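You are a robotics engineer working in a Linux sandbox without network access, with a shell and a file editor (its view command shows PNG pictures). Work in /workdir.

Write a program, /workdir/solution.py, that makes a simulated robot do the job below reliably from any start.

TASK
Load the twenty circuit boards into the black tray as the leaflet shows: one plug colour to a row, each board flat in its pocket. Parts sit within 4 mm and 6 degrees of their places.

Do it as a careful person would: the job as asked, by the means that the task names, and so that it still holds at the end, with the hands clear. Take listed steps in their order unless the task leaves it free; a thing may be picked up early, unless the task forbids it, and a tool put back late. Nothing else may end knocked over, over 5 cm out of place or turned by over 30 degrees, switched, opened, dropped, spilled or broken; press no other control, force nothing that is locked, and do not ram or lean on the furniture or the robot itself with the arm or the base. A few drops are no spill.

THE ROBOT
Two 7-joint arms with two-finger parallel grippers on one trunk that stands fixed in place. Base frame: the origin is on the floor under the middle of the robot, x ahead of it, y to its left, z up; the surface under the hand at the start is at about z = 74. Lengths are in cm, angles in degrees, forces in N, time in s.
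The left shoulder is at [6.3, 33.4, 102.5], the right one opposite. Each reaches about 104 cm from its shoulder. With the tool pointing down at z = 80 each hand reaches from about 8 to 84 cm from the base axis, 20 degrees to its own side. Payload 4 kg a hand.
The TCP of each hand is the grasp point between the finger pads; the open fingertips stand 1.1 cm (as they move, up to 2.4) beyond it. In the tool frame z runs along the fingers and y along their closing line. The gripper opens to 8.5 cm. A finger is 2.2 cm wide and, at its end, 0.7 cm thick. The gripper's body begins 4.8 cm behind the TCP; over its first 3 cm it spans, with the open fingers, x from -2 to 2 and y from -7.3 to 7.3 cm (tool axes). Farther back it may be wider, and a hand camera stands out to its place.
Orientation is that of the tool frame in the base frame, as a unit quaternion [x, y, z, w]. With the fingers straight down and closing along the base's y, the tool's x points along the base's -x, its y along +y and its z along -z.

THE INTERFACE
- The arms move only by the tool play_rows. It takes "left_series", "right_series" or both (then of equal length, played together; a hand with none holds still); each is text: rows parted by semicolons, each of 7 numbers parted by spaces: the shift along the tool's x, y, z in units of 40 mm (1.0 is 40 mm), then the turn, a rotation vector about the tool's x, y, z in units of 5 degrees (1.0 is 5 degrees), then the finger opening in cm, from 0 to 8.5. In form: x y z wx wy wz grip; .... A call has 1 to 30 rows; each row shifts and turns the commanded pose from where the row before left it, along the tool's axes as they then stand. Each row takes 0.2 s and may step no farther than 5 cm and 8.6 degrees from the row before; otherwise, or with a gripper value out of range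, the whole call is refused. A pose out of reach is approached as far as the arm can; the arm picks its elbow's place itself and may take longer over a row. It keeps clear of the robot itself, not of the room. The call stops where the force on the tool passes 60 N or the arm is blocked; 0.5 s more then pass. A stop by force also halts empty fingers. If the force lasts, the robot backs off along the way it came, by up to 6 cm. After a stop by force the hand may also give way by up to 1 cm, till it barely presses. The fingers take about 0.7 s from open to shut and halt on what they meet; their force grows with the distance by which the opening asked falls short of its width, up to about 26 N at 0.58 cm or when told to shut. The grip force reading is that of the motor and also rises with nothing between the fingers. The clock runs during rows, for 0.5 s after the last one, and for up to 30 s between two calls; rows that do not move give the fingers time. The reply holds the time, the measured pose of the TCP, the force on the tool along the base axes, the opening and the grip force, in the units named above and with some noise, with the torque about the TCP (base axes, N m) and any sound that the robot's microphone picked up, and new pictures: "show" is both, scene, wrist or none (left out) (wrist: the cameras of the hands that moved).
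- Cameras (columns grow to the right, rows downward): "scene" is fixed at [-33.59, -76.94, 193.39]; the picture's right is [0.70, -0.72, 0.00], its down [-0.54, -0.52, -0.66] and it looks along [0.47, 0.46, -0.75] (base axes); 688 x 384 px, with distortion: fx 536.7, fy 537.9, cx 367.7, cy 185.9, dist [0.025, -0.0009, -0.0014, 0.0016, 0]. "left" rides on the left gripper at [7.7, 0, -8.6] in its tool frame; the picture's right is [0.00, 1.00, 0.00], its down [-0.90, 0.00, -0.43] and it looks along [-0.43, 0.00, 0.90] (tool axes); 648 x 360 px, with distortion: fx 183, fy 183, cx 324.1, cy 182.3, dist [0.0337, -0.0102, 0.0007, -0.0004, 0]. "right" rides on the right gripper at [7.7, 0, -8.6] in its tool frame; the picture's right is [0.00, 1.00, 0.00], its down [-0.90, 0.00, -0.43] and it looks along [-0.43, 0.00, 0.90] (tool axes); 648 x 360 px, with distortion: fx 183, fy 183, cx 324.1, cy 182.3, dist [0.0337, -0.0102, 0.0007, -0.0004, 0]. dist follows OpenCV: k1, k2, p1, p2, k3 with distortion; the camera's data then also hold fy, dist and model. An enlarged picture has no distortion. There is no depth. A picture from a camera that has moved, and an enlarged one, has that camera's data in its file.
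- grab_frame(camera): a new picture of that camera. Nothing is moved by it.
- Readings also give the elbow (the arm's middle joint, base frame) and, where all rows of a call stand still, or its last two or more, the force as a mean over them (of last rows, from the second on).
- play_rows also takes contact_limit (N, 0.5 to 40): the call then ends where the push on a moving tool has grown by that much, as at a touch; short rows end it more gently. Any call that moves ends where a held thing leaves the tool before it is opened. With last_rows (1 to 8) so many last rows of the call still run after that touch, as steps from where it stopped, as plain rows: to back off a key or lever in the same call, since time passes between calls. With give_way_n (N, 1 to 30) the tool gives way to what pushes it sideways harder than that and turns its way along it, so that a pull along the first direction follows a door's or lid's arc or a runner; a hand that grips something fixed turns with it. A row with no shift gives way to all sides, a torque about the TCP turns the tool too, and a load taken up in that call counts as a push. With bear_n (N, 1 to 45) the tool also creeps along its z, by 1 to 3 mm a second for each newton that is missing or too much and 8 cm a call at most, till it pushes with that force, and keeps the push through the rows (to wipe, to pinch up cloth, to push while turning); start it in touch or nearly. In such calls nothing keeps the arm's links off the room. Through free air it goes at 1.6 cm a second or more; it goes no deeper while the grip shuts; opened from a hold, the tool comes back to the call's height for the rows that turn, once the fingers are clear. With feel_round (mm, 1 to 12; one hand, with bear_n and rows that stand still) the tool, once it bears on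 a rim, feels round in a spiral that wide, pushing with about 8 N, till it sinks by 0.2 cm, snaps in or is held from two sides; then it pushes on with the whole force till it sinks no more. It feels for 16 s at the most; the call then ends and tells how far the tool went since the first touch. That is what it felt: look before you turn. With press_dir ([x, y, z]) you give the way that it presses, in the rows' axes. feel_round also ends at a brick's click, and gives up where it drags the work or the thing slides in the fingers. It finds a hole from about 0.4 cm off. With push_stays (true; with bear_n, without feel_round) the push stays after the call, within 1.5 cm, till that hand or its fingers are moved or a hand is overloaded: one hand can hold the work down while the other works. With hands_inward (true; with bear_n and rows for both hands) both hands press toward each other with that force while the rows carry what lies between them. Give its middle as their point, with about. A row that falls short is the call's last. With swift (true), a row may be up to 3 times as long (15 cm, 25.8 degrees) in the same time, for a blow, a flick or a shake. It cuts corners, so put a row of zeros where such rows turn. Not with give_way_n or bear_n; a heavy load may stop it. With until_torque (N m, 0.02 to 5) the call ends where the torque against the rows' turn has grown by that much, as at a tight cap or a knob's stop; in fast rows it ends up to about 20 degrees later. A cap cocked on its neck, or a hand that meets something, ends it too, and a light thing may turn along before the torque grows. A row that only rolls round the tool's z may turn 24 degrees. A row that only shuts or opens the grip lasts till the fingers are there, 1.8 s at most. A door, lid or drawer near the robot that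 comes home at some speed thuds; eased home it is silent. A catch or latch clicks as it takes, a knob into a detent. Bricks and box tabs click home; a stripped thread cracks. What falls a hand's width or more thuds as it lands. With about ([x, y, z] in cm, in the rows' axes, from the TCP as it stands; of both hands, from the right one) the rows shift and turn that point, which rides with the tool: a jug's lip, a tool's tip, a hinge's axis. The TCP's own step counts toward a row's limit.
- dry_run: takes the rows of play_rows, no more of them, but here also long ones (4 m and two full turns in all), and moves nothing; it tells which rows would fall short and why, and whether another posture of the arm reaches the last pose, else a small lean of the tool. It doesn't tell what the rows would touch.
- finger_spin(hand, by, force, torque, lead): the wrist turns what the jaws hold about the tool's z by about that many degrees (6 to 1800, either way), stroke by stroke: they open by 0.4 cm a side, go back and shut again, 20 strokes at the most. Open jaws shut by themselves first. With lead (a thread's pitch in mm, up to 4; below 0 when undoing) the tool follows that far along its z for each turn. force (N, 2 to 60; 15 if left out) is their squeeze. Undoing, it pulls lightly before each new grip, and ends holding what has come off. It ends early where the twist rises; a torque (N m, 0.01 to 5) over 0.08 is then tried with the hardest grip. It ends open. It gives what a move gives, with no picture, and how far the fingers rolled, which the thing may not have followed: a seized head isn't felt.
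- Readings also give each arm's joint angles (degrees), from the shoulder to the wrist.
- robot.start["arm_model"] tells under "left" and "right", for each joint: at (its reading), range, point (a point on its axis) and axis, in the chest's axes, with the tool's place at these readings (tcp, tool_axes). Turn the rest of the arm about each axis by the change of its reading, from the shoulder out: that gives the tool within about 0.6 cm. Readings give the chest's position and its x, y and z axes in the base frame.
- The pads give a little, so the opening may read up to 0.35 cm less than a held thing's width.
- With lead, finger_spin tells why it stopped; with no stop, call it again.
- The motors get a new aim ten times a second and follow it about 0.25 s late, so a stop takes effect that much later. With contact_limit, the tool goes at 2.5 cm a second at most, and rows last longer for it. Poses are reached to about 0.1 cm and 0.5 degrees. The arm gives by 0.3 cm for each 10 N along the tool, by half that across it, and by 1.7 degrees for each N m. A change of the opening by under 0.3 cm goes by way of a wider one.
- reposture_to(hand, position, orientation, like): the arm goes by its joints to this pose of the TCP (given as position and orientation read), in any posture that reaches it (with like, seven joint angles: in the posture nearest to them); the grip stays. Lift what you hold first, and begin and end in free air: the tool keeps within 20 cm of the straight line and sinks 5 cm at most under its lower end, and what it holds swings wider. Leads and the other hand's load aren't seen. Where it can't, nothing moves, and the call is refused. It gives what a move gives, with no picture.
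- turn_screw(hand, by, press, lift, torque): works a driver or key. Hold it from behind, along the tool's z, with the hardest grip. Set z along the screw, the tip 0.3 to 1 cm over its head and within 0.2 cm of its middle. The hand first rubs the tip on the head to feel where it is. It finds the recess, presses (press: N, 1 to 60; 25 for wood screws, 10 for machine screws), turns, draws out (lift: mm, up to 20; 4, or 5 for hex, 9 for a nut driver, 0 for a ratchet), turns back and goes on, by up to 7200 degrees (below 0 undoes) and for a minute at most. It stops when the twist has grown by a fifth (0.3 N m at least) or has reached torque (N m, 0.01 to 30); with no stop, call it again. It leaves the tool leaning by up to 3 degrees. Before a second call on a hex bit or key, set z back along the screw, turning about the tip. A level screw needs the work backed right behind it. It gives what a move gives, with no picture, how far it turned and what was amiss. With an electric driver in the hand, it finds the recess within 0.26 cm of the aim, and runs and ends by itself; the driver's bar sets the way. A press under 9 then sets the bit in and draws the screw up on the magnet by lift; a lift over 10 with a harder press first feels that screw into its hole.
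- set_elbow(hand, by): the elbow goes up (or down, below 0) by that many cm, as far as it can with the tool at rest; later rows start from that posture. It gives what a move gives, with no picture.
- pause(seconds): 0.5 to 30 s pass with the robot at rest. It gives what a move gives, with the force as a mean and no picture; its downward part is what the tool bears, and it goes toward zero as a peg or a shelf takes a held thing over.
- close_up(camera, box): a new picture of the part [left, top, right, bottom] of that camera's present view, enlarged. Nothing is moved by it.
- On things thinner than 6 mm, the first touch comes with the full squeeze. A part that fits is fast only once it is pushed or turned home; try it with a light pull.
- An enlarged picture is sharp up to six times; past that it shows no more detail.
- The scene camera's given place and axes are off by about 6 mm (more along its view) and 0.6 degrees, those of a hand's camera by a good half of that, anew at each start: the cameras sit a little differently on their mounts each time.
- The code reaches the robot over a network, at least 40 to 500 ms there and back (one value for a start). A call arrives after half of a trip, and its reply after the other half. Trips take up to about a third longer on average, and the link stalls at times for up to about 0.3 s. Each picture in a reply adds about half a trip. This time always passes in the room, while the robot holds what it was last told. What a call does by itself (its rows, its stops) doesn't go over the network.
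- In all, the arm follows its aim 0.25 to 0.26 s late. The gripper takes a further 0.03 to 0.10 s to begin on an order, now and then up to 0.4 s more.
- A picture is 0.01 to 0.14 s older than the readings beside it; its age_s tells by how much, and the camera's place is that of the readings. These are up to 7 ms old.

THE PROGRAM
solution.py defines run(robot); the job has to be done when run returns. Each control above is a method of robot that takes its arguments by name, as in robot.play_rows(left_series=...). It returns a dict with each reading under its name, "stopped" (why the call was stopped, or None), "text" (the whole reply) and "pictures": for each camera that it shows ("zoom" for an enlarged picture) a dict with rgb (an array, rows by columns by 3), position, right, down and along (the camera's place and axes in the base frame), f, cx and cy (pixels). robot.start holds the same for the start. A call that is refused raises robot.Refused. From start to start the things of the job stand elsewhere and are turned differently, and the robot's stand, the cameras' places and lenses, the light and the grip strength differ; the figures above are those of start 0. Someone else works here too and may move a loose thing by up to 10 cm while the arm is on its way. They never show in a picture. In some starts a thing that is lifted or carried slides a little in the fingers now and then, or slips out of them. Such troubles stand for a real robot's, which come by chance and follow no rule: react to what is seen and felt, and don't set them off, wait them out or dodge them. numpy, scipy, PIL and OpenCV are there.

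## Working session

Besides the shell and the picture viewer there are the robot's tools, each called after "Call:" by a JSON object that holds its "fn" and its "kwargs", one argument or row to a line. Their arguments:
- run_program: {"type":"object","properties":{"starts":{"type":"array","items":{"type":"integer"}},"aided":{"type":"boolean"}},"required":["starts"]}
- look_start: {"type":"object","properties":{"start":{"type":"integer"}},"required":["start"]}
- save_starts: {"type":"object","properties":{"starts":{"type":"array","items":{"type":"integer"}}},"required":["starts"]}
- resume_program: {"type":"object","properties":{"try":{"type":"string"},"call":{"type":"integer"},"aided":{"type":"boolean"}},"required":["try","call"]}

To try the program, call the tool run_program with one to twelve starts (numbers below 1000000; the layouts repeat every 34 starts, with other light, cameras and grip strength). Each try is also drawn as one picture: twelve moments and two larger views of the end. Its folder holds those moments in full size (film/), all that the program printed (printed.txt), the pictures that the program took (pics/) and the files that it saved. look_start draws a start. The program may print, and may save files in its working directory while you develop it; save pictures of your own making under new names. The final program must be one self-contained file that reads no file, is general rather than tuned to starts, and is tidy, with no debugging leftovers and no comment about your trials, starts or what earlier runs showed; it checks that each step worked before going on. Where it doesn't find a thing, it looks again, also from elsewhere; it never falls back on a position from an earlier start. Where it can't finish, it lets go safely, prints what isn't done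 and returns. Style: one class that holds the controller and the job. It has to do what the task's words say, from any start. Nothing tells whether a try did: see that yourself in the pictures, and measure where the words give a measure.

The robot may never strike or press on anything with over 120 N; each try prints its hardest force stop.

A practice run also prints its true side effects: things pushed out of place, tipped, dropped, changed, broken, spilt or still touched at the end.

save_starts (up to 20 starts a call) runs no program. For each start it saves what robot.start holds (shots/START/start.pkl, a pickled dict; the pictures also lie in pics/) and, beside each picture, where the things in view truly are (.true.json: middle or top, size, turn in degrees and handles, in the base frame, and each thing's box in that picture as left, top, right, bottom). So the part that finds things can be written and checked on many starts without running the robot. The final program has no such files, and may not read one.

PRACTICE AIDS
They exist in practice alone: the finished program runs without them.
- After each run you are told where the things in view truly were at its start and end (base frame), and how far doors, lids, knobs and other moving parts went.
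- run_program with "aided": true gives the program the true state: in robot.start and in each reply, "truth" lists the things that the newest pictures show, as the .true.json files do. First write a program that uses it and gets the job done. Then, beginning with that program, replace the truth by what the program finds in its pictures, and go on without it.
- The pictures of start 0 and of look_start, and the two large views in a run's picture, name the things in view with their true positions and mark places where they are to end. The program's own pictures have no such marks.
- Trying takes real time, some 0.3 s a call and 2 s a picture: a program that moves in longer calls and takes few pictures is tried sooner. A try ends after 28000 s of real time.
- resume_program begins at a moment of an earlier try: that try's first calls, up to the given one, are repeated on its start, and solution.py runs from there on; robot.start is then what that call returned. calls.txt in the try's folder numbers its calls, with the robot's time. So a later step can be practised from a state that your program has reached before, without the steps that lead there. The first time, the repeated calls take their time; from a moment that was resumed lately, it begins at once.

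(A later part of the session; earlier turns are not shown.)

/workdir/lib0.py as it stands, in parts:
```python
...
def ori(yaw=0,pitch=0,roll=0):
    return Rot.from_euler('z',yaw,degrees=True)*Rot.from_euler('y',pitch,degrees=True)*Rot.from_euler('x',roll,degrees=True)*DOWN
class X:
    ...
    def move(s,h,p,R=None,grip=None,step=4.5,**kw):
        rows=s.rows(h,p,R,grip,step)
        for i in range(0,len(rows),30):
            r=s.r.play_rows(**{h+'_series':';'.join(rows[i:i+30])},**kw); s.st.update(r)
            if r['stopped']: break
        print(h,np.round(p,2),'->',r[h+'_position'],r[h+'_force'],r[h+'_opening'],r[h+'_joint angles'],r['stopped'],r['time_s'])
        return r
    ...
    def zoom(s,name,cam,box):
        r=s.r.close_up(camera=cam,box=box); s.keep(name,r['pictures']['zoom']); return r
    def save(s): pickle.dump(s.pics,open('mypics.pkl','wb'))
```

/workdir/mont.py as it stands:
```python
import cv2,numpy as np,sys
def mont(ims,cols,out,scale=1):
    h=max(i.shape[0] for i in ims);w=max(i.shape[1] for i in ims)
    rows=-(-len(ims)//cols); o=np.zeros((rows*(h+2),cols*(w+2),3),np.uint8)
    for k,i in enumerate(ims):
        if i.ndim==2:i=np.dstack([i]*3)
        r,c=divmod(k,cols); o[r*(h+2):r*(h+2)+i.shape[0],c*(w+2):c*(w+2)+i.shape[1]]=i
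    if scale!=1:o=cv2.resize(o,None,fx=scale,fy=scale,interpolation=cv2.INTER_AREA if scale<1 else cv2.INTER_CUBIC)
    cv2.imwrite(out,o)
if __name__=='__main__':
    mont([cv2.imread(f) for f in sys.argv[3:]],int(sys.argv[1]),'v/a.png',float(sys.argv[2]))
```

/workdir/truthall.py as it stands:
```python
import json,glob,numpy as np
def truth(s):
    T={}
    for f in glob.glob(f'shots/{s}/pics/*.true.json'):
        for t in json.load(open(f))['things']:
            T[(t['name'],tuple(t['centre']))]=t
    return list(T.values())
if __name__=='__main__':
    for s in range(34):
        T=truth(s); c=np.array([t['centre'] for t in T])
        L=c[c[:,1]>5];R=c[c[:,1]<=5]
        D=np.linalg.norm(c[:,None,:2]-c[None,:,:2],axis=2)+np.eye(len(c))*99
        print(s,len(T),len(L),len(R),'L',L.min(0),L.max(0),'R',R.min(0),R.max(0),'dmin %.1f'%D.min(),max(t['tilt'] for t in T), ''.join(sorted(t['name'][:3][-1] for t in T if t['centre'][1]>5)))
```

View /workdir/v/a.png

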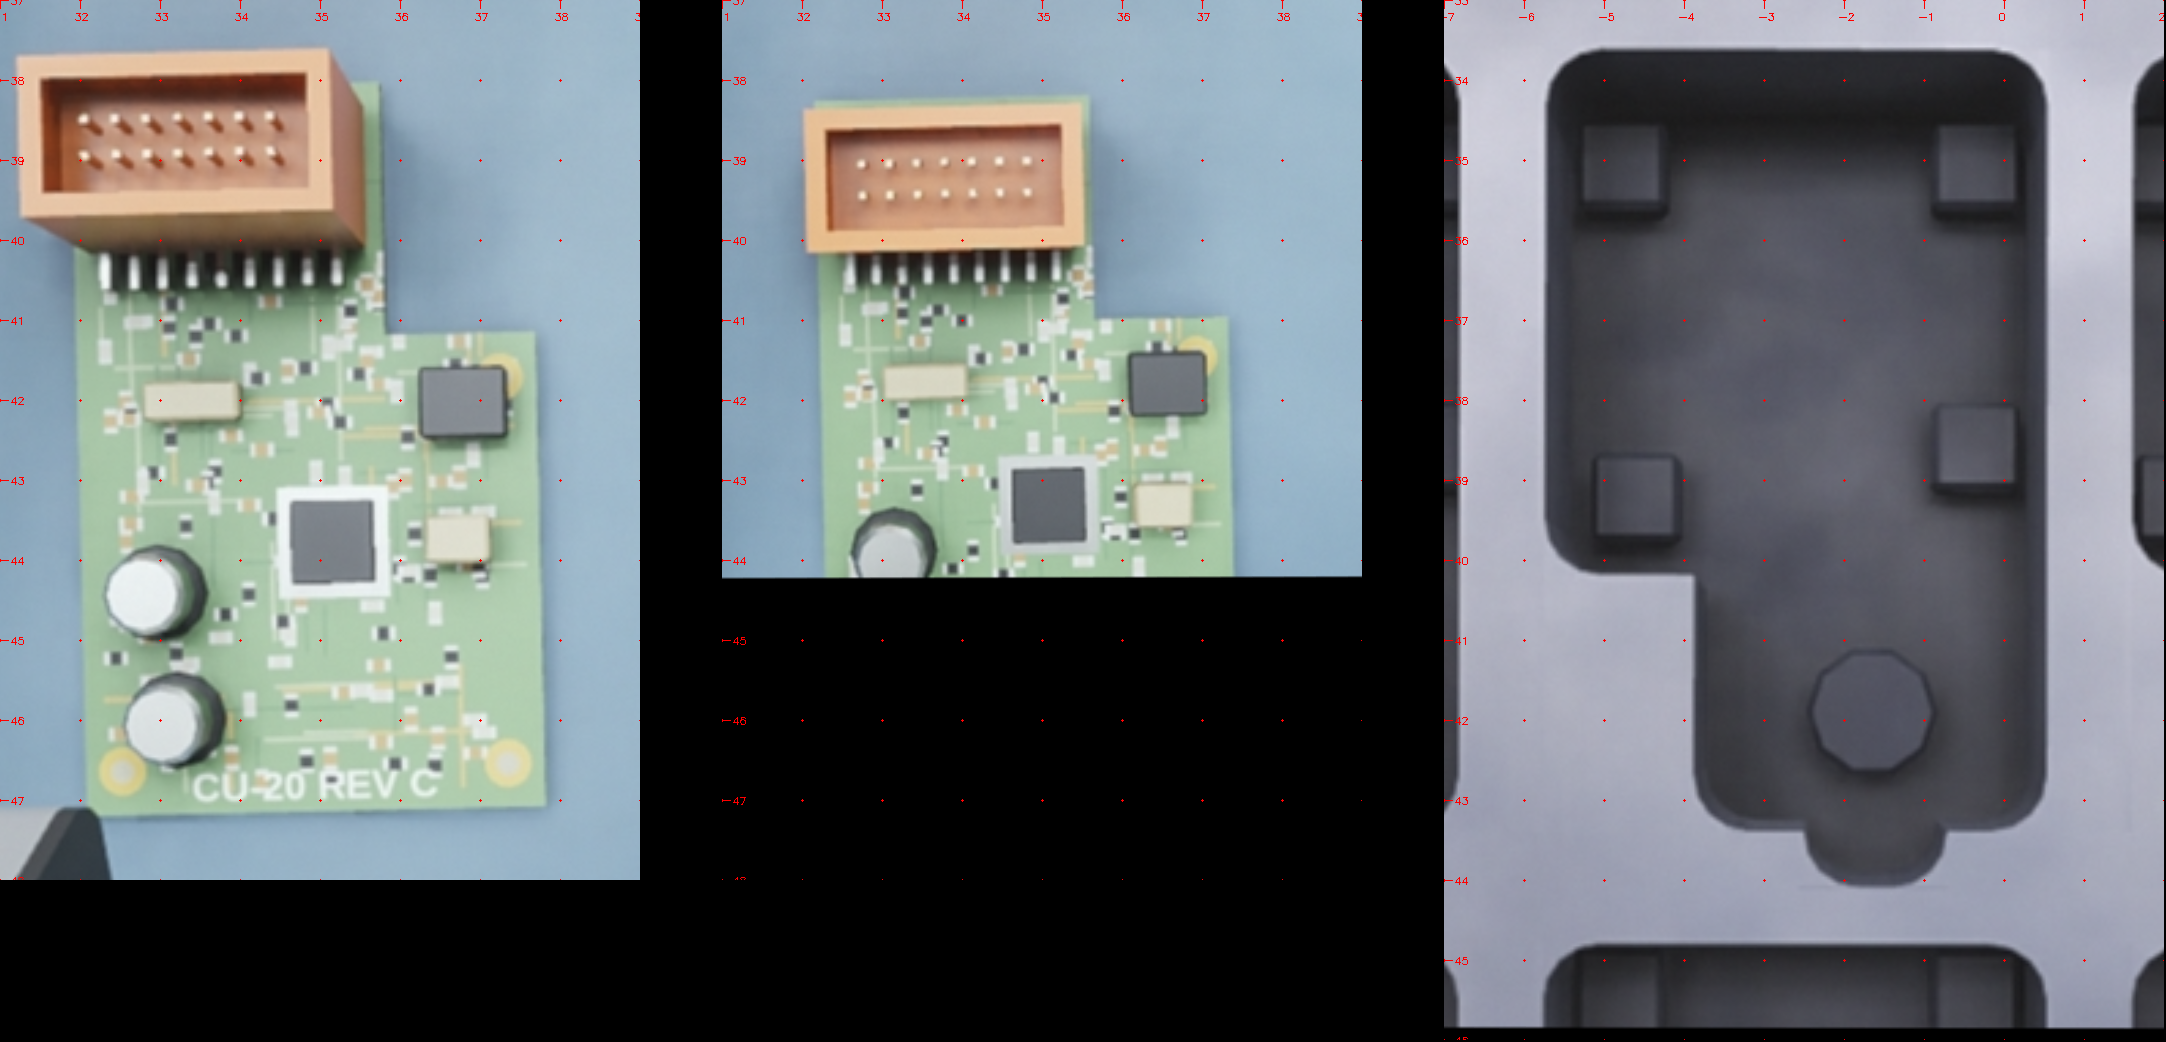

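View /workdir/v/b.png

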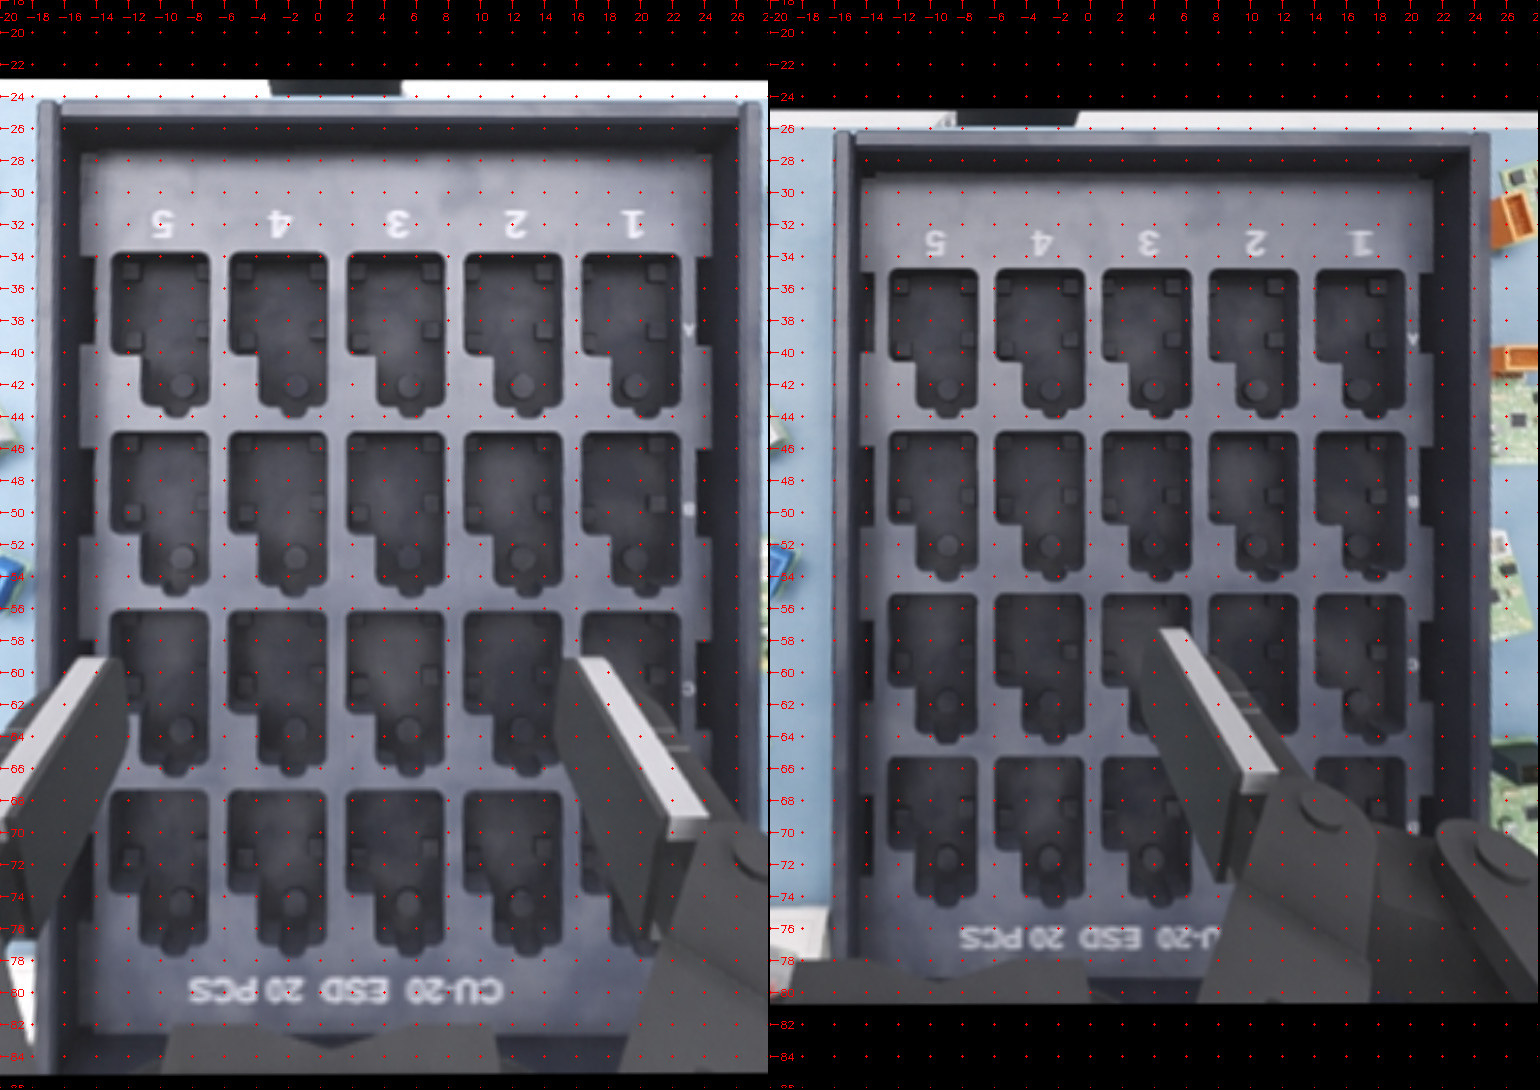

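```bash
cd /workdir; cat > trayfind0.py <<'E'
import pickle,numpy as np,cv2
from truthall import truth
from mont import mont
def proj(p,X):
    d=np.asarray(X)-p['position']; z=np.maximum(d@p['along'],1e-3)
    x=(d@p['right'])/z;y=(d@p['down'])/z
    k1,k2,p1,p2,k3=p.get('dist',np.zeros(5)); r2=x*x+y*y; bad=r2>5; g=1+k1*r2+k2*r2**2+k3*r2**3
    u=p['cx']+p['f']*(x*g+2*p1*x*y+p2*(r2+2*x*x)); v=p['cy']+p.get('fy',p['f'])*(y*g+p1*(r2+2*y*y)+2*p2*x*y)
    u[bad]=-9
    return np.stack([u,v],-1)
def ortho(p,x0,x1,y0,y1,z,res):
    xs=np.arange(x0,x1,res);ys=np.arange(y0,y1,res)
    X=np.stack(np.broadcast_arrays(xs[:,None],ys[None,:],z),-1)
    uv=proj(p,X).astype(np.float32)
    return cv2.remap(np.asarray(p['rgb']),uv[...,0],uv[...,1],cv2.INTER_LINEAR)
if __name__=='__main__':
    res=.25
    def templ(a):
        xs=np.arange(-26,26.01,res);ys=np.arange(-22,22.01,res);X,Y=np.meshgrid(xs,ys,indexing='ij')
        c,s=np.cos(np.radians(a)),np.sin(np.radians(a));u=c*X+s*Y;v=-s*X+c*Y
        m=(abs(u)<23.5)&(abs(v)<18.7)
        uu=(u%11.2)-5.6;vv=(v+3.675)%7.35-3.675
        pk=(abs(uu)<4.89)&(abs(vv)<3.13)&~((uu>1.66)&(vv<-1.26))&(abs(u)<22.4)&(abs(v)<18.3)
        t=np.where(pk,-1.,1.)*m; t[m]-=t[m].mean(); return (t/m.sum()).astype(np.float32)
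    ims=[];out={}
    for s in range(34):
        d=pickle.load(open(f'shots/{s}/start.pkl','rb'))
        G=0
        for c in ('left','right','scene'):
            o=ortho(d['pictures'][c],10,115,-45,55,78.1,res).mean(2).astype(np.float32);g=np.log(o+10)
            g=np.clip((g-cv2.GaussianBlur(g,(0,0),8))/.15,-1,1)*(o>0);G=G+g
        best=max((cv2.minMaxLoc(cv2.matchTemplate(G,templ(a),cv2.TM_CCORR))[1::2]+(a,) for a in np.arange(-12,12.1,.5)))
        c=np.array([10+26+best[1][1]*res,-45+22+best[1][0]*res]);a=np.radians(best[2]);Rm=np.array([[np.cos(a),-np.sin(a)],[np.sin(a),np.cos(a)]])
        out[s]=(c,best[2])
        plugs=np.array([c+Rm@[16.8+3.4,7.35*j+1] for j in range(-2,3)])
        dl=np.linalg.norm(plugs-[6,33],axis=1);dr=np.linalg.norm(plugs-[6,-33],axis=1)
        T=truth(s);far=[]
        for t in T:
            y=np.radians(t['yaw']);pl=np.array(t['centre'][:2])+3.4*np.array([-np.sin(y),np.cos(y)])-1*np.array([np.cos(y),np.sin(y)])
            far.append(min(np.linalg.norm(pl-[6,33]),np.linalg.norm(pl-[6,-33])))
        print(s,'%.2f'%best[0],c,best[2],'L',dl.round(0),'R',dr.round(0),'boards',np.sort(far)[[0,-3,-2,-1]].round(0))
        o=ortho(d['pictures']['scene'],10,125,-80,90,74.2,.3)[::-1,::-1,::-1].copy();cv2.putText(o,str(s),(5,25),0,.8,(0,0,255),2);ims.append(o)
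    pickle.dump(out,open('trays0.pkl','wb'))
    mont([ims[i] for i in (1,2,4,5,7,9,10,12,21,22,27,31)],4,'v/a.png',.9)
E
python3 trayfind0.py
```

```text
0 1.31 [55.5  5. ] 0.0 L [81. 78. 75. 72. 71.] R [74. 77. 80. 84. 88.] boards [23. 61. 62. 68.]
1 1.35 [60.  -4.5] 0.0 L [90. 86. 83. 80. 77.] R [76. 77. 80. 83. 86.] boards [29. 72. 73. 78.]
2 1.23 [55.   -9.75] 0.0 L [89. 85. 81. 77. 74.] R [70. 71. 73. 76. 79.] boards [25. 71. 73. 73.]
3 1.35 [65.    9.75] 0.0 L [87. 85. 82. 81. 80.] R [84. 87. 90. 94. 98.] boards [34. 66. 67. 83.]
4 1.65 [65.  0.] 0.0 L [92. 88. 85. 83. 81.] R [82. 84. 86. 89. 93.] boards [38. 73. 77. 88.]
5 1.18 [65.25  0.  ] -0.5 L [92. 89. 86. 83. 81.] R [82. 84. 86. 90. 93.] boards [35. 74. 77. 77.]
6 0.98 [55.    0.25] 0.5 L [83. 79. 76. 73. 71.] R [72. 74. 77. 81. 85.] boards [18. 60. 62. 65.]
7 0.77 [60.    9.75] 0.5 L [83. 80. 77. 76. 74.] R [80. 83. 86. 90. 94.] boards [29. 68. 79. 87.]
8 0.89 [55.25 15.  ] 0.5 L [76. 74. 71. 70. 69.] R [78. 81. 85. 89. 94.] boards [28. 65. 71. 71.]
9 0.99 [60.25 14.  ] -0.5 L [81. 79. 77. 75. 75.] R [81. 85. 88. 93. 97.] boards [26. 67. 72. 80.]
10 1.37 [60.25  0.25] 0.5 L [88. 84. 81. 78. 76.] R [77. 79. 82. 85. 89.] boards [31. 74. 74. 74.]
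11 0.66 [55.25  4.75] -0.5 L [81. 78. 75. 72. 71.] R [73. 76. 79. 83. 88.] boards [27. 60. 68. 74.]
12 0.91 [55.  0.] -0.5 L [83. 80. 76. 74. 72.] R [72. 74. 77. 81. 85.] boards [20. 65. 68. 69.]
13 1.15 [55.25  0.  ] 0.0 L [84. 80. 76. 74. 72.] R [72. 74. 77. 81. 85.] boards [20. 62. 64. 65.]
14 0.79 [55.25 -4.5 ] 0.5 L [86. 82. 78. 75. 73.] R [71. 73. 76. 79. 82.] boards [25. 68. 72. 75.]
15 1.04 [60.5  -5.25] -0.5 L [91. 87. 84. 81. 78.] R [76. 78. 80. 83. 86.] boards [27. 67. 68. 75.]
16 1.64 [65. 10.] 0.5 L [87. 84. 82. 80. 79.] R [85. 87. 91. 94. 99.] boards [34. 72. 72. 73.]
17 1.32 [ 55.25 -10.  ] -0.5 L [90. 85. 81. 78. 75.] R [70. 71. 73. 76. 80.] boards [23. 65. 69. 71.]
18 1.13 [ 54.75 -10.  ] 0.0 L [89. 85. 81. 77. 74.] R [70. 71. 73. 76. 79.] boards [20. 60. 67. 67.]
19 1.13 [60.25  4.75] -0.5 L [85. 82. 79. 77. 76.] R [78. 81. 84. 88. 92.] boards [33. 65. 70. 73.]
20 0.98 [55.25 -0.5 ] -0.5 L [84. 80. 77. 74. 72.] R [72. 74. 77. 81. 85.] boards [20. 62. 64. 66.]
21 0.85 [65.   0.5] 0.5 L [92. 88. 85. 83. 81.] R [82. 84. 86. 90. 93.] boards [35. 68. 78. 80.]
22 1.11 [65.   9.5] -0.5 L [87. 85. 82. 81. 80.] R [84. 87. 90. 94. 98.] boards [32. 66. 70. 70.]
23 1.17 [55.  -5.5] -0.5 L [87. 83. 79. 76. 73.] R [70. 72. 75. 78. 82.] boards [19. 66. 67. 73.]
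24 1.08 [55.    5.25] 0.0 L [81. 77. 74. 72. 70.] R [73. 76. 80. 83. 88.] boards [23. 60. 60. 61.]
25 1.22 [55.   4.5] -0.5 L [81. 78. 75. 72. 71.] R [73. 76. 79. 83. 87.] boards [20. 60. 63. 67.]
26 1.51 [65.5   0.25] -0.5 L [92. 89. 86. 83. 82.] R [82. 84. 87. 90. 94.] boards [31. 73. 74. 77.]
27 1.15 [55.25 -4.75] 0.5 L [86. 82. 78. 75. 73.] R [71. 73. 75. 79. 82.] boards [18. 61. 62. 71.]
28 0.84 [60.    4.75] -0.5 L [85. 82. 79. 77. 75.] R [78. 80. 84. 87. 91.] boards [25. 69. 75. 75.]
29 1.12 [55.25  0.25] 0.5 L [84. 80. 76. 73. 71.] R [72. 75. 78. 81. 85.] boards [23. 59. 62. 68.]
30 1.06 [55.25  4.75] -0.5 L [81. 78. 75. 72. 71.] R [73. 76. 79. 83. 88.] boards [22. 63. 63. 67.]
31 1.01 [60.   4.5] 0.0 L [85. 82. 79. 77. 75.] R [78. 80. 84. 87. 91.] boards [30. 67. 71. 73.]
32 1.41 [55.25  0.  ] 0.0 L [84. 80. 76. 74. 72.] R [72. 74. 77. 81. 85.] boards [20. 58. 67. 67.]
33 1.15 [55.5  0. ] 0.5 L [84. 80. 77. 74. 72.] R [72. 75. 78. 81. 85.] boards [30. 67. 70. 74.]
```

View /workdir/v/a.png

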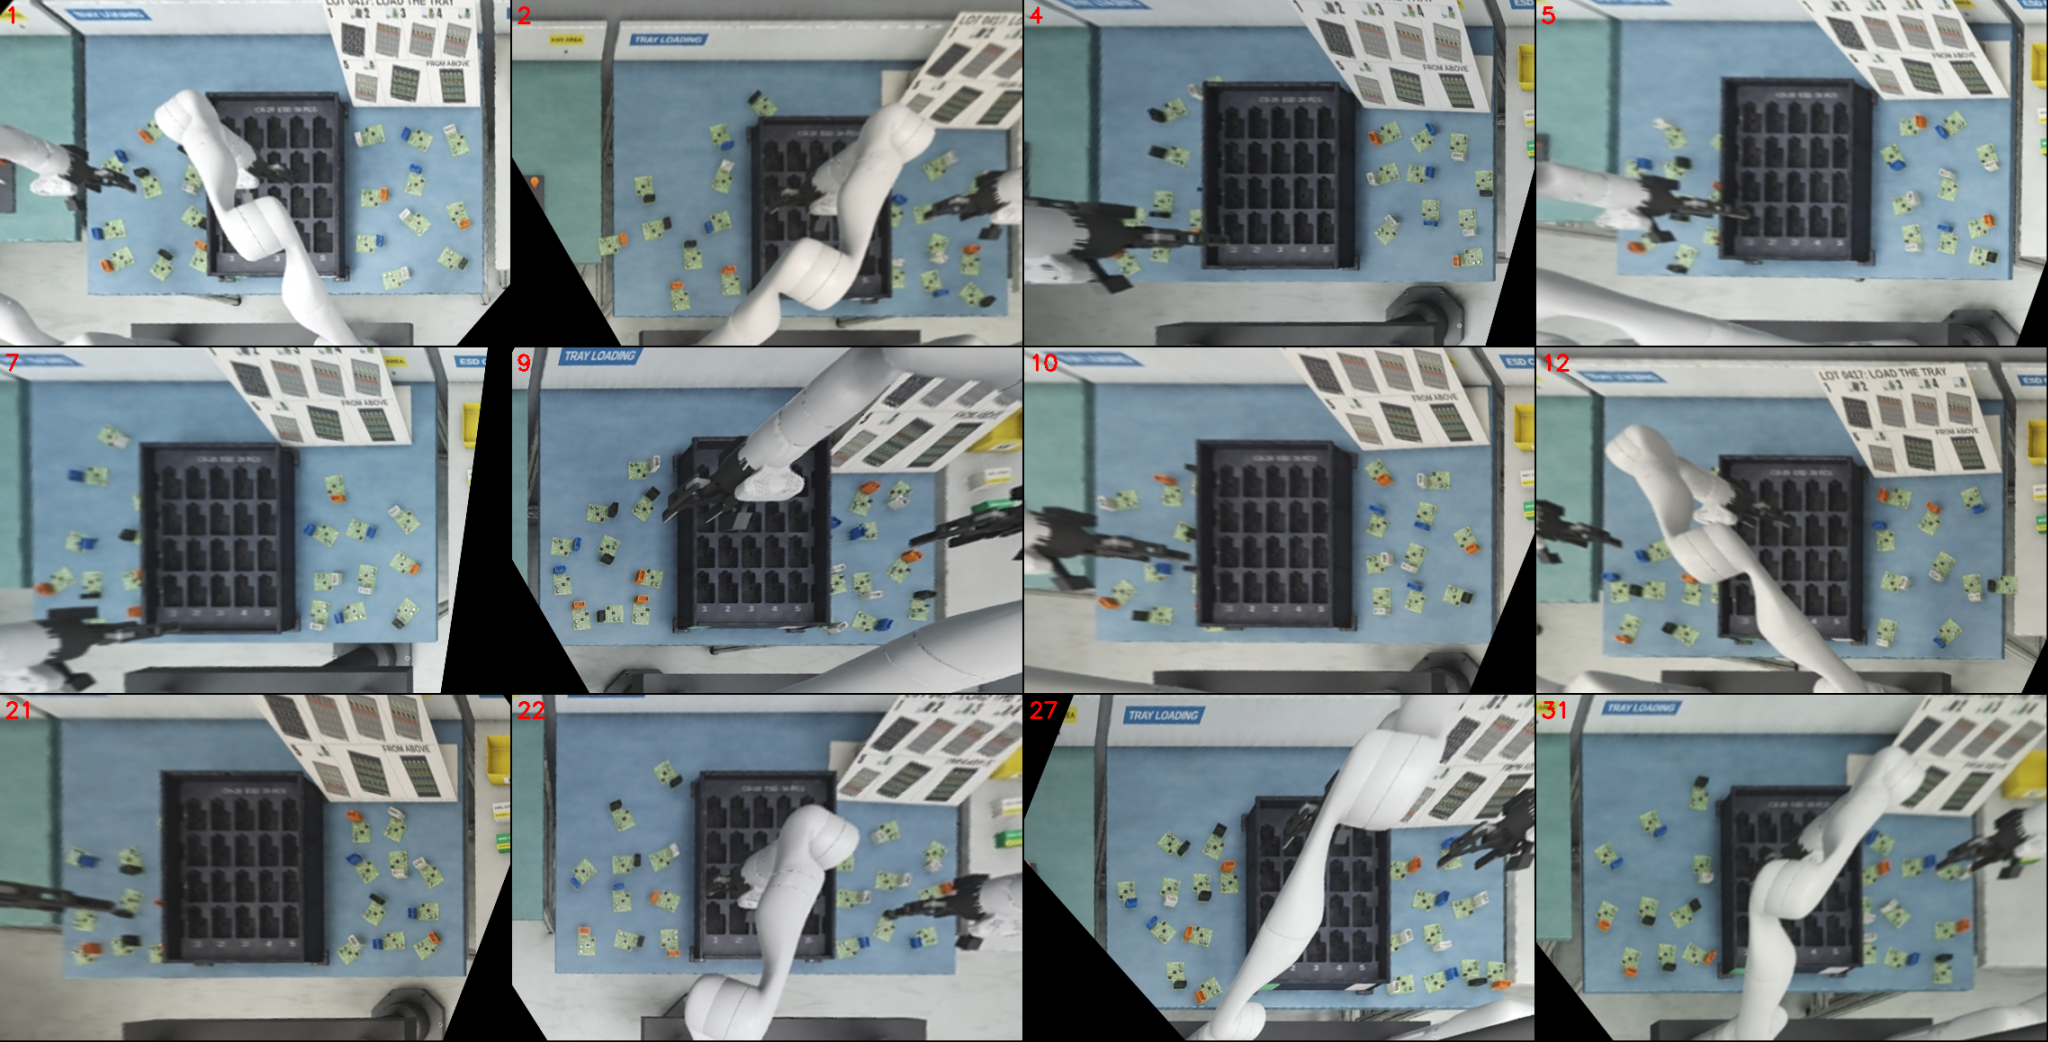

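Call:
{"fn": "save_starts", "kwargs": {
  "starts": [38,72]
}}

```text
shots/38: start.pkl, pics/000_scene.true.json, pics/000_right.true.json, pics/000_left.true.json
shots/72: start.pkl, pics/000_scene.true.json, pics/000_right.true.json, pics/000_left.true.json
```

```bash
cd /workdir; python3 -c "
from truthall import truth
import pickle
for s in (4,38,72):
    d=pickle.load(open(f'shots/{s}/start.pkl','rb'))
    print(s,sorted((t['centre'],t['yaw']) for t in truth(s))[-3:],d['left_position'],d['pictures']['scene']['position'],[d['pictures']['left'][k] for k in('cx','cy','dist')])
for s in (0,4,9):
    d=pickle.load(open(f'shots/{s}/start.pkl','rb'));print(d['arm_model']['left']['point'][:2],d['left_joint angles'],d['right_joint angles'])
"; cat lib0.py > solution.py; cat >> solution.py <<'E'
import time
def run(robot):
    x=X(robot)
    def show(r,h='right'):
        x.st.update(r); print('   ',r['time_s'],r[h+'_position'],r[h+'_orientation'],r[h+'_joint angles'],r[h+'_force'],r['stopped'])
    def settle(h='right'):
        for k in range(2): show(robot.pause(seconds=.5),h)
    x.move('right',[50,-30,90],ori()); settle()
    for k in range(2): show(robot.play_rows(right_series='0 0 0 0 0 0 8.5'))
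    for k in range(3): show(robot.play_rows(right_series='0 0.025 0 0 0 0 8.5'))
    for k in range(3): show(robot.play_rows(right_series='0 -0.025 0 0 0 0 8.5'))
    for k in range(2): show(robot.play_rows(right_series='0.025 0 0.025 0 0 0 8.5'))
    for k in range(2): show(robot.play_rows(right_series='-0.025 0 -0.025 0 0 0 8.5'))
    x.move('right',[50,-30,85],ori(),step=1); settle()
    r=robot.dry_run(right_series='-12 0 0 0 0 0 8.5'); print(r)
    r=robot.dry_run(right_series='-1 0 0 0 0 0 8.5'); print(r)
    x.move('right',[50,-30,100],ori()); settle()
    t=time.time()
    r=robot.reposture_to(hand='right',position=[50,-20,100],orientation=list(ori(180).as_quat()),like=[16,30,0,70,0,80,-16]); print(r['text'],time.time()-t); show(r); settle()
    show(robot.play_rows(right_series='0 0 0 0 0 0 8.5'))
    sc=robot.start['pictures']['scene']
    c=np.array([48,-35,105.]); d=c-sc['position']; d/=np.linalg.norm(d)
    z=np.array([0,0,-1.]); z-=d*(z@d); z/=np.linalg.norm(z)
    for n,(M,g) in enumerate([(np.c_[np.cross(d,z),d,z],5),(np.c_[d,np.cross(z,d),z],5),(np.c_[-d,np.cross(z,-d),z],3.5)]):
        R=Rot.from_matrix(M)
        try: r=robot.reposture_to(hand='right',position=list(c+8*z),orientation=list(R.as_quat())); show(r)
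        except robot.Refused as e: print(e); continue
        show(robot.play_rows(right_series='0 0 0 0 0 0 %f'%g))
        e=c-sc['position']; u=sc['cx']+sc['f']*(e@sc['right'])/(e@sc['along']); v=sc['cy']+sc['f']*(e@sc['down'])/(e@sc['along']); w=sc['f']*14/(e@sc['along'])
        try: x.zoom('h%d'%n,'scene',[int(max(0,u-w)),int(max(0,v-w)),int(u+w),int(v+w)]); x.pics['h%d'%n]['tool']=(x.st['right_position'],x.st['right_orientation'],x.st['right_opening'])
        except robot.Refused as e: print(e,u,v,w)
    x.save()
E
```

```text
4 [([79.7, 27.2, 75.1], 82.0), ([80.6, -30.2, 75.1], 21.0), ([96.1, 28.8, 75.1], 21.0)] [49.88, 21.55, 101.32] [ 38.64 -98.01 163.06] [324.1, 182.3, array([ 0.0337, -0.0102,  0.0007, -0.0004,  0.    ])]
38 [([79.7, 27.2, 75.1], 82.0), ([80.6, -30.2, 75.1], 21.0), ([96.1, 28.8, 75.1], 21.0)] [41.82, 19.05, 107.51] [ -4.37 -68.5  218.82] [324.1, 182.3, array([ 0.0337, -0.0102,  0.0007, -0.0004,  0.    ])]
72 [([79.7, 27.2, 75.1], 82.0), ([80.6, -30.2, 75.1], 21.0), ([96.1, 28.8, 75.1], 21.0)] [42.62, 17.19, 109.07] [  17.6  -116.65  189.91] [324.1, 182.3, array([ 0.0337, -0.0102,  0.0007, -0.0004,  0.    ])]
[[6.0, 33.0, -12.84], [6.32, 33.43, 0.0]] [36.0, 31.1, 66.9, 87.9, -28.9, 80.2, -147.1] [10.4, 34.7, -29.9, 67.4, 16.6, 81.9, 141.8]
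[[6.0, 33.0, -12.84], [5.77, 33.49, 0.0]] [-24.8, 38.1, -70.5, 84.5, 35.9, 82.5, 133.6] [-19.8, 18.9, -58.3, 85.0, 16.1, 84.9, 141.5]
[[6.0, 33.0, -12.84], [6.0, 33.54, 0.0]] [0.0, 30.2, 45.9, 77.7, -21.4, 81.0, -134.7] [21.4, 28.4, -22.2, 80.9, 10.8, 72.8, 135.7]
```

Call:
{"fn": "run_program", "kwargs": {
  "starts": [5],
  "aided": true
}}

```text
start 5: the program ran to its end; ended at 63 s after 36 calls; force stops 0; side effects: none; picture: runs/006_start5/film.png
truly, at the start (base frame, cm): white-plug board middle [71.5, -59.1, 75.1], turned 109.0 degrees; white-plug board middle [55.9, -31.9, 75.1], turned -167.0 degrees; white-plug board middle [44.2, -34.0, 75.1], turned 100.0 degrees; white-plug board middle [78.5, 46.9, 75.1], turned -67.0 degrees; white-plug board middle [62.0, -46.1, 75.1], turned -107.0 degrees; orange-plug board middle [81.9, -33.8, 75.1], turned -177.0 degrees; orange-plug board middle [43.6, 31.5, 75.1], turned 163.0 degrees; orange-plug board middle [57.1, 30.8, 75.1], turned -137.0 degrees; orange-plug board middle [42.6, 54.9, 75.1], turned 32.0 degrees; orange-plug board middle [48.6, -57.3, 75.1], turned -164.0 degrees; blue-plug board middle [53.8, 54.7, 75.2], turned 8.0 degrees; blue-plug board middle [70.8, -27.3, 75.2], turned 118.0 degrees; blue-plug board middle [66.8, 58.3, 75.2], turned -179.0 degrees; blue-plug board middle [82.4, -46.4, 75.2], turned 37.0 degrees; blue-plug board middle [44.2, -46.1, 75.2], turned -101.0 degrees; black-plug board middle [38.1, -57.9, 75.2], turned 166.0 degrees
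truly, at the end (base frame, cm): white-plug board middle [71.5, -59.1, 75.1], turned 109.0 degrees; white-plug board middle [55.9, -31.9, 75.1], turned -167.0 degrees; white-plug board middle [44.2, -34.0, 75.1], turned 100.0 degrees; white-plug board middle [78.5, 46.9, 75.1], turned -67.0 degrees; white-plug board middle [62.0, -46.1, 75.1], turned -107.0 degrees; orange-plug board middle [81.9, -33.8, 75.1], turned -177.0 degrees; orange-plug board middle [43.6, 31.5, 75.1], turned 163.0 degrees; orange-plug board middle [57.1, 30.8, 75.1], turned -137.0 degrees; orange-plug board middle [42.6, 54.9, 75.1], turned 32.0 degrees; orange-plug board middle [48.6, -57.3, 75.1], turned -164.0 degrees; blue-plug board middle [53.8, 54.7, 75.2], turned 8.0 degrees; blue-plug board middle [70.8, -27.3, 75.2], turned 118.0 degrees; blue-plug board middle [66.8, 58.3, 75.2], turned -179.0 degrees; blue-plug board middle [82.4, -46.4, 75.2], turned 37.0 degrees; blue-plug board middle [44.2, -46.1, 75.2], turned -101.0 degrees; black-plug board middle [38.1, -57.9, 75.2], turned 166.0 degrees
 'black-plug board', 'centre': [38.1, -57.9, 75.2], 'size': [5.8, 9.2, 2.4], 'yaw': 166.0, 'tilt': 0, 'foot_top_z': [74.0, 76.4]}], 'pictures': {}}
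right [ 50 -30 100] -> [50.01, -29.87, 99.97] [0.5, -0.6, -0.4] 8.54 [-20.8, 24.9, -36.8, 89.0, 15.6, 71.5, 161.5] None 21.4
    22.6 [50.02, -29.86, 99.95] [0.0, 1.0, -0.003, -0.002] [-20.7, 25.0, -36.8, 88.9, 15.7, 71.6, 161.5] [0.6, 0.9, -1.1] None
    23.8 [50.02, -29.86, 99.96] [0.0, 1.0, -0.003, -0.002] [-20.7, 24.9, -36.8, 88.9, 15.7, 71.6, 161.5] [0.0, 0.7, -0.3] None
time_s: 33.9
left_position: [52.1, 32.76, 105.93]
left_orientation: [0.0, 1.0, 0.0, 0.0]
left_force: [-0.7, 0.7, 0.2]
left_ft_torque: [0.02, 0.01, 0.0]
left_opening: 8.52
left_grasp_force: 0.1
left_joint angles: [37.7, 28.9, 62.5, 79.5, -25.5, 86.5, -156.8]
left_elbow: [23.22, 20.91, 138.88]
right_position: [50.03, -20.0, 99.96]
right_orientation: [1.0, 0.003, -0.002, -0.001]
right_force: [-0.1, -0.4, 0.2]
right_ft_torque: [0.0, 0.03, 0.0]
right_opening: 8.54
right_grasp_force: 0.0
right_joint angles: [6.8, 23.6, -13.9, 86.1, 5.6, 71.1, -21.1]
right_elbow: [22.79, -31.51, 141.0]
chest position: [-0.01, 0.01, 102.49]
chest axes: [[1.0, 0.0, 0.0], [0.0, 1.0, 0.0], [0.0, 0.0, 1.0]] 3.1549596786499023
    33.9 [50.03, -20.0, 99.96] [1.0, 0.003, -0.002, -0.001] [6.8, 23.6, -13.9, 86.1, 5.6, 71.1, -21.1] [-0.1, -0.4, 0.2] None
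    35.1 [50.03, -20.0, 99.98] [1.0, 0.002, -0.001, -0.001] [6.8, 23.6, -13.9, 86.1, 5.6, 71.1, -21.1] [0.1, 0.1, -0.2] None
    36.3 [50.03, -20.0, 99.98] [1.0, 0.003, -0.001, -0.001] [6.8, 23.6, -13.9, 86.1, 5.6, 71.1, -21.1] [0.6, -0.1, 0.3] None
    37.2 [50.03, -20.0, 99.98] [1.0, 0.002, -0.001, -0.001] [6.8, 23.6, -13.9, 86.1, 5.6, 71.1, -21.1] [0.2, 0.4, -0.4] None
    45.7 [46.77, -39.79, 98.72] [0.116, 0.938, -0.325, -0.038] [-5.0, 32.0, -30.1, 92.2, 44.2, 89.3, 128.6] [0.0, 0.2, 0.6] None
    47.0 [46.77, -39.79, 98.72] [0.116, 0.938, -0.325, -0.038] [-5.0, 32.0, -30.1, 92.2, 44.2, 89.3, 128.6] [-0.4, 0.2, 0.4] None
    51.6 [46.8, -39.8, 98.71] [0.745, 0.582, -0.258, 0.2] [34.2, 30.4, 30.4, 93.6, 21.4, 74.7, 62.0] [0.3, -0.4, -0.9] None
    52.5 [46.8, -39.81, 98.69] [0.744, 0.582, -0.258, 0.199] [34.2, 30.4, 30.4, 93.6, 21.5, 74.7, 62.1] [0.1, 0.1, 0.1] None
    61.8 [46.81, -39.81, 98.73] [-0.582, 0.745, -0.201, -0.258] [52.4, 40.6, 64.3, 94.3, 2.1, 70.8, -97.8] [0.5, 0.6, 0.0] None
    62.9 [46.81, -39.82, 98.73] [-0.582, 0.745, -0.201, -0.258] [52.4, 40.6, 64.3, 94.3, 2.1, 70.8, -97.8] [-0.2, 0.3, 0.5] None
```

```bash
cd /workdir; d=runs/006_start5; head -22 $d/printed.txt | sed "s/'truth.*//" | cut -c1-900; python3 -c "
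from geo import *
from mont import mont
from scipy.spatial.transform import Rotation as Rot
P=pickle.load(open('$d/mypics.pkl','rb'));ims=[]
for n,ax in((0,0),(1,1),(2,1)):
    p=P['h%d'%n];t,q,g=p['tool'];R=Rot.from_quat(q).as_matrix()
    res=.04;zs=np.arange(-22,4,res);a=np.arange(-13,13,res)
    X=np.array(t)+zs[:,None,None]*R[:,2]+a[None,:,None]*R[:,ax]
    uv=proj(p,X).astype(np.float32);im=cv2.remap(p['rgb'],uv[...,0],uv[...,1],1)[:,:,::-1];im=(255*(im/255)**.6).astype(np.uint8).copy()
    for i in range(-22,4,2):
        cv2.putText(im,str(i),(0,int((i+22)/res)+4),0,.4,(0,0,255))
        for j in range(-12,13,2): cv2.circle(im,(int((j+13)/res),int((i+22)/res)),1,(0,0,255),-1);cv2.putText(im,str(j),(int((j+13)/res)-5,640),0,.4,(0,0,255))
    ims.append(im)
mont(ims,3,'v/a.png')
"
```

```text
right [ 50 -30  90] -> [50.1, -30.05, 89.89] [-0.9, 0.1, 0.1] 8.54 [-18.5, 31.3, -32.7, 99.4, 19.9, 55.2, 158.0] None 1.8
    3.0 [50.1, -30.0, 89.93] [0.0, 1.0, 0.001, 0.001] [-18.4, 31.3, -32.7, 99.4, 19.9, 55.2, 157.9] [0.2, 0.6, 0.1] None
    4.2 [50.09, -30.0, 89.92] [0.0, 1.0, 0.001, 0.0] [-18.4, 31.3, -32.7, 99.4, 19.9, 55.2, 157.9] [0.6, 0.6, -0.6] None
    5.1 [50.09, -30.0, 89.92] [0.0, 1.0, 0.001, 0.001] [-18.4, 31.3, -32.7, 99.4, 19.9, 55.2, 157.9] [-0.3, -0.1, 0.2] None
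    6.0 [50.09, -30.0, 89.92] [0.0, 1.0, 0.001, 0.001] [-18.4, 31.3, -32.7, 99.4, 19.9, 55.2, 157.9] [-0.4, 0.6, -0.1] None
    6.9 [50.12, -29.89, 89.92] [0.0, 1.0, 0.001, 0.0] [-18.2, 31.3, -32.7, 99.3, 19.9, 55.2, 157.8] [-0.2, 0.0, -0.9] None
    7.8 [50.06, -29.76, 90.05] [0.0, 1.0, 0.001, 0.001] [-18.1, 31.2, -32.8, 99.3, 19.9, 55.3, 157.6] [-0.8, 0.1, -0.3] None
    8.7 [50.1, -29.66, 90.04] [0.0, 1.0, 0.001, 0.001] [-17.9, 31.2, -32.8, 99.2, 19.9, 55.4, 157.5] [-0.4, -0.2, 0.0] None
    9.7 [50.07, -29.78, 90.03] [0.0, 1.0, 0.001, 0.0] [-18.1, 31.2, -32.8, 99.3, 19.9, 55.3, 157.6] [0.0, -0.4, -0.5] None
    10.6 [50.13, -29.91, 90.03] [0.0, 1.0, 0.001, 0.001] [-18.3, 31.2, -32.8, 99.2, 19.9, 55.4, 157.8] [-0.2, -0.4, -0.4] None
    11.5 [50.07, -30.01, 90.02] [0.0, 1.0, 0.001, 0.0] [-18.4, 31.2, -32.8, 99.3, 19.9, 55.3, 157.9] [0.0, 0.7, -0.2] None
    12.4 [49.98, -29.95, 89.95] [0.0, 1.0, 0.001, 0.0] [-18.4, 31.2, -32.8, 99.5, 19.9, 55.1, 157.8] [0.6, 0.0, 0.6] None
    13.3 [49.74, -29.99, 89.83] [0.0, 1.0, 0.001, 0.0] [-18.5, 31.0, -32.8, 100.1, 19.9, 54.8, 157.7] [-0.8, 1.3, 0.9] None
    14.2 [49.92, -29.91, 89.96] [0.0, 1.0, 0.001, 0.001] [-18.4, 31.1, -32.8, 99.7, 19.9, 55.1, 157.7] [0.2, -0.2, -1.0] None
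    15.1 [50.04, -29.98, 90.01] [0.0, 1.0, 0.001, 0.001] [-18.4, 31.2, -32.8, 99.4, 19.9, 55.2, 157.8] [0.2, 0.7, -0.9] None
right [ 50 -30  85] -> [49.95, -30.02, 85.11] [-0.5, -0.5, -0.2] 8.54 [-16.8, 35.4, -30.6, 103.0, 23.3, 47.9, 155.0] None 17.1
    18.2 [49.94, -30.02, 85.09] [0.0, 1.0, 0.001, 0.0] [-16.8, 35.4, -30.6, 103.1, 23.4, 47.8, 154.9] [0.3, -0.1, -0.5] None
    19.5 [49.94, -30.02, 85.09] [0.0, 1.0, 0.001, 0.0] [-16.8, 35.4, -30.6, 103.1, 23.4, 47.8, 154.9] [0.6, -0.5, -1.3] None
{'stopped': None, 'text': 'right hand would fall short: row 1 (row 1: joint 7 at its end (1 is at the shoulder); short by 19.5 cm and 0.0 degrees; no clear posture reaches the last pose from here)', 'right hand would fall short': 'row 1 (row 1: joint 7 at its end (1 is at the shoulder); short by 19.5 cm and 0.0 degrees; no clear posture reaches the last pose from here)', 
{'stopped': None, 'text': 'every row is in reach', 'every row is in reach': '', 
right [ 50 -30 100] -> [50.01, -29.87, 99.97] [0.5, -0.6, -0.4] 8.54 [-20.8, 24.9, -36.8, 89.0, 15.6, 71.5, 161.5] None 21.4
    22.6 [50.02, -29.86, 99.95] [0.0, 1.0, -0.003, -0.002] [-20.7, 25.0, -36.8, 88.9, 15.7, 71.6, 161.5] [0.6, 0.9, -1.1] None
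```

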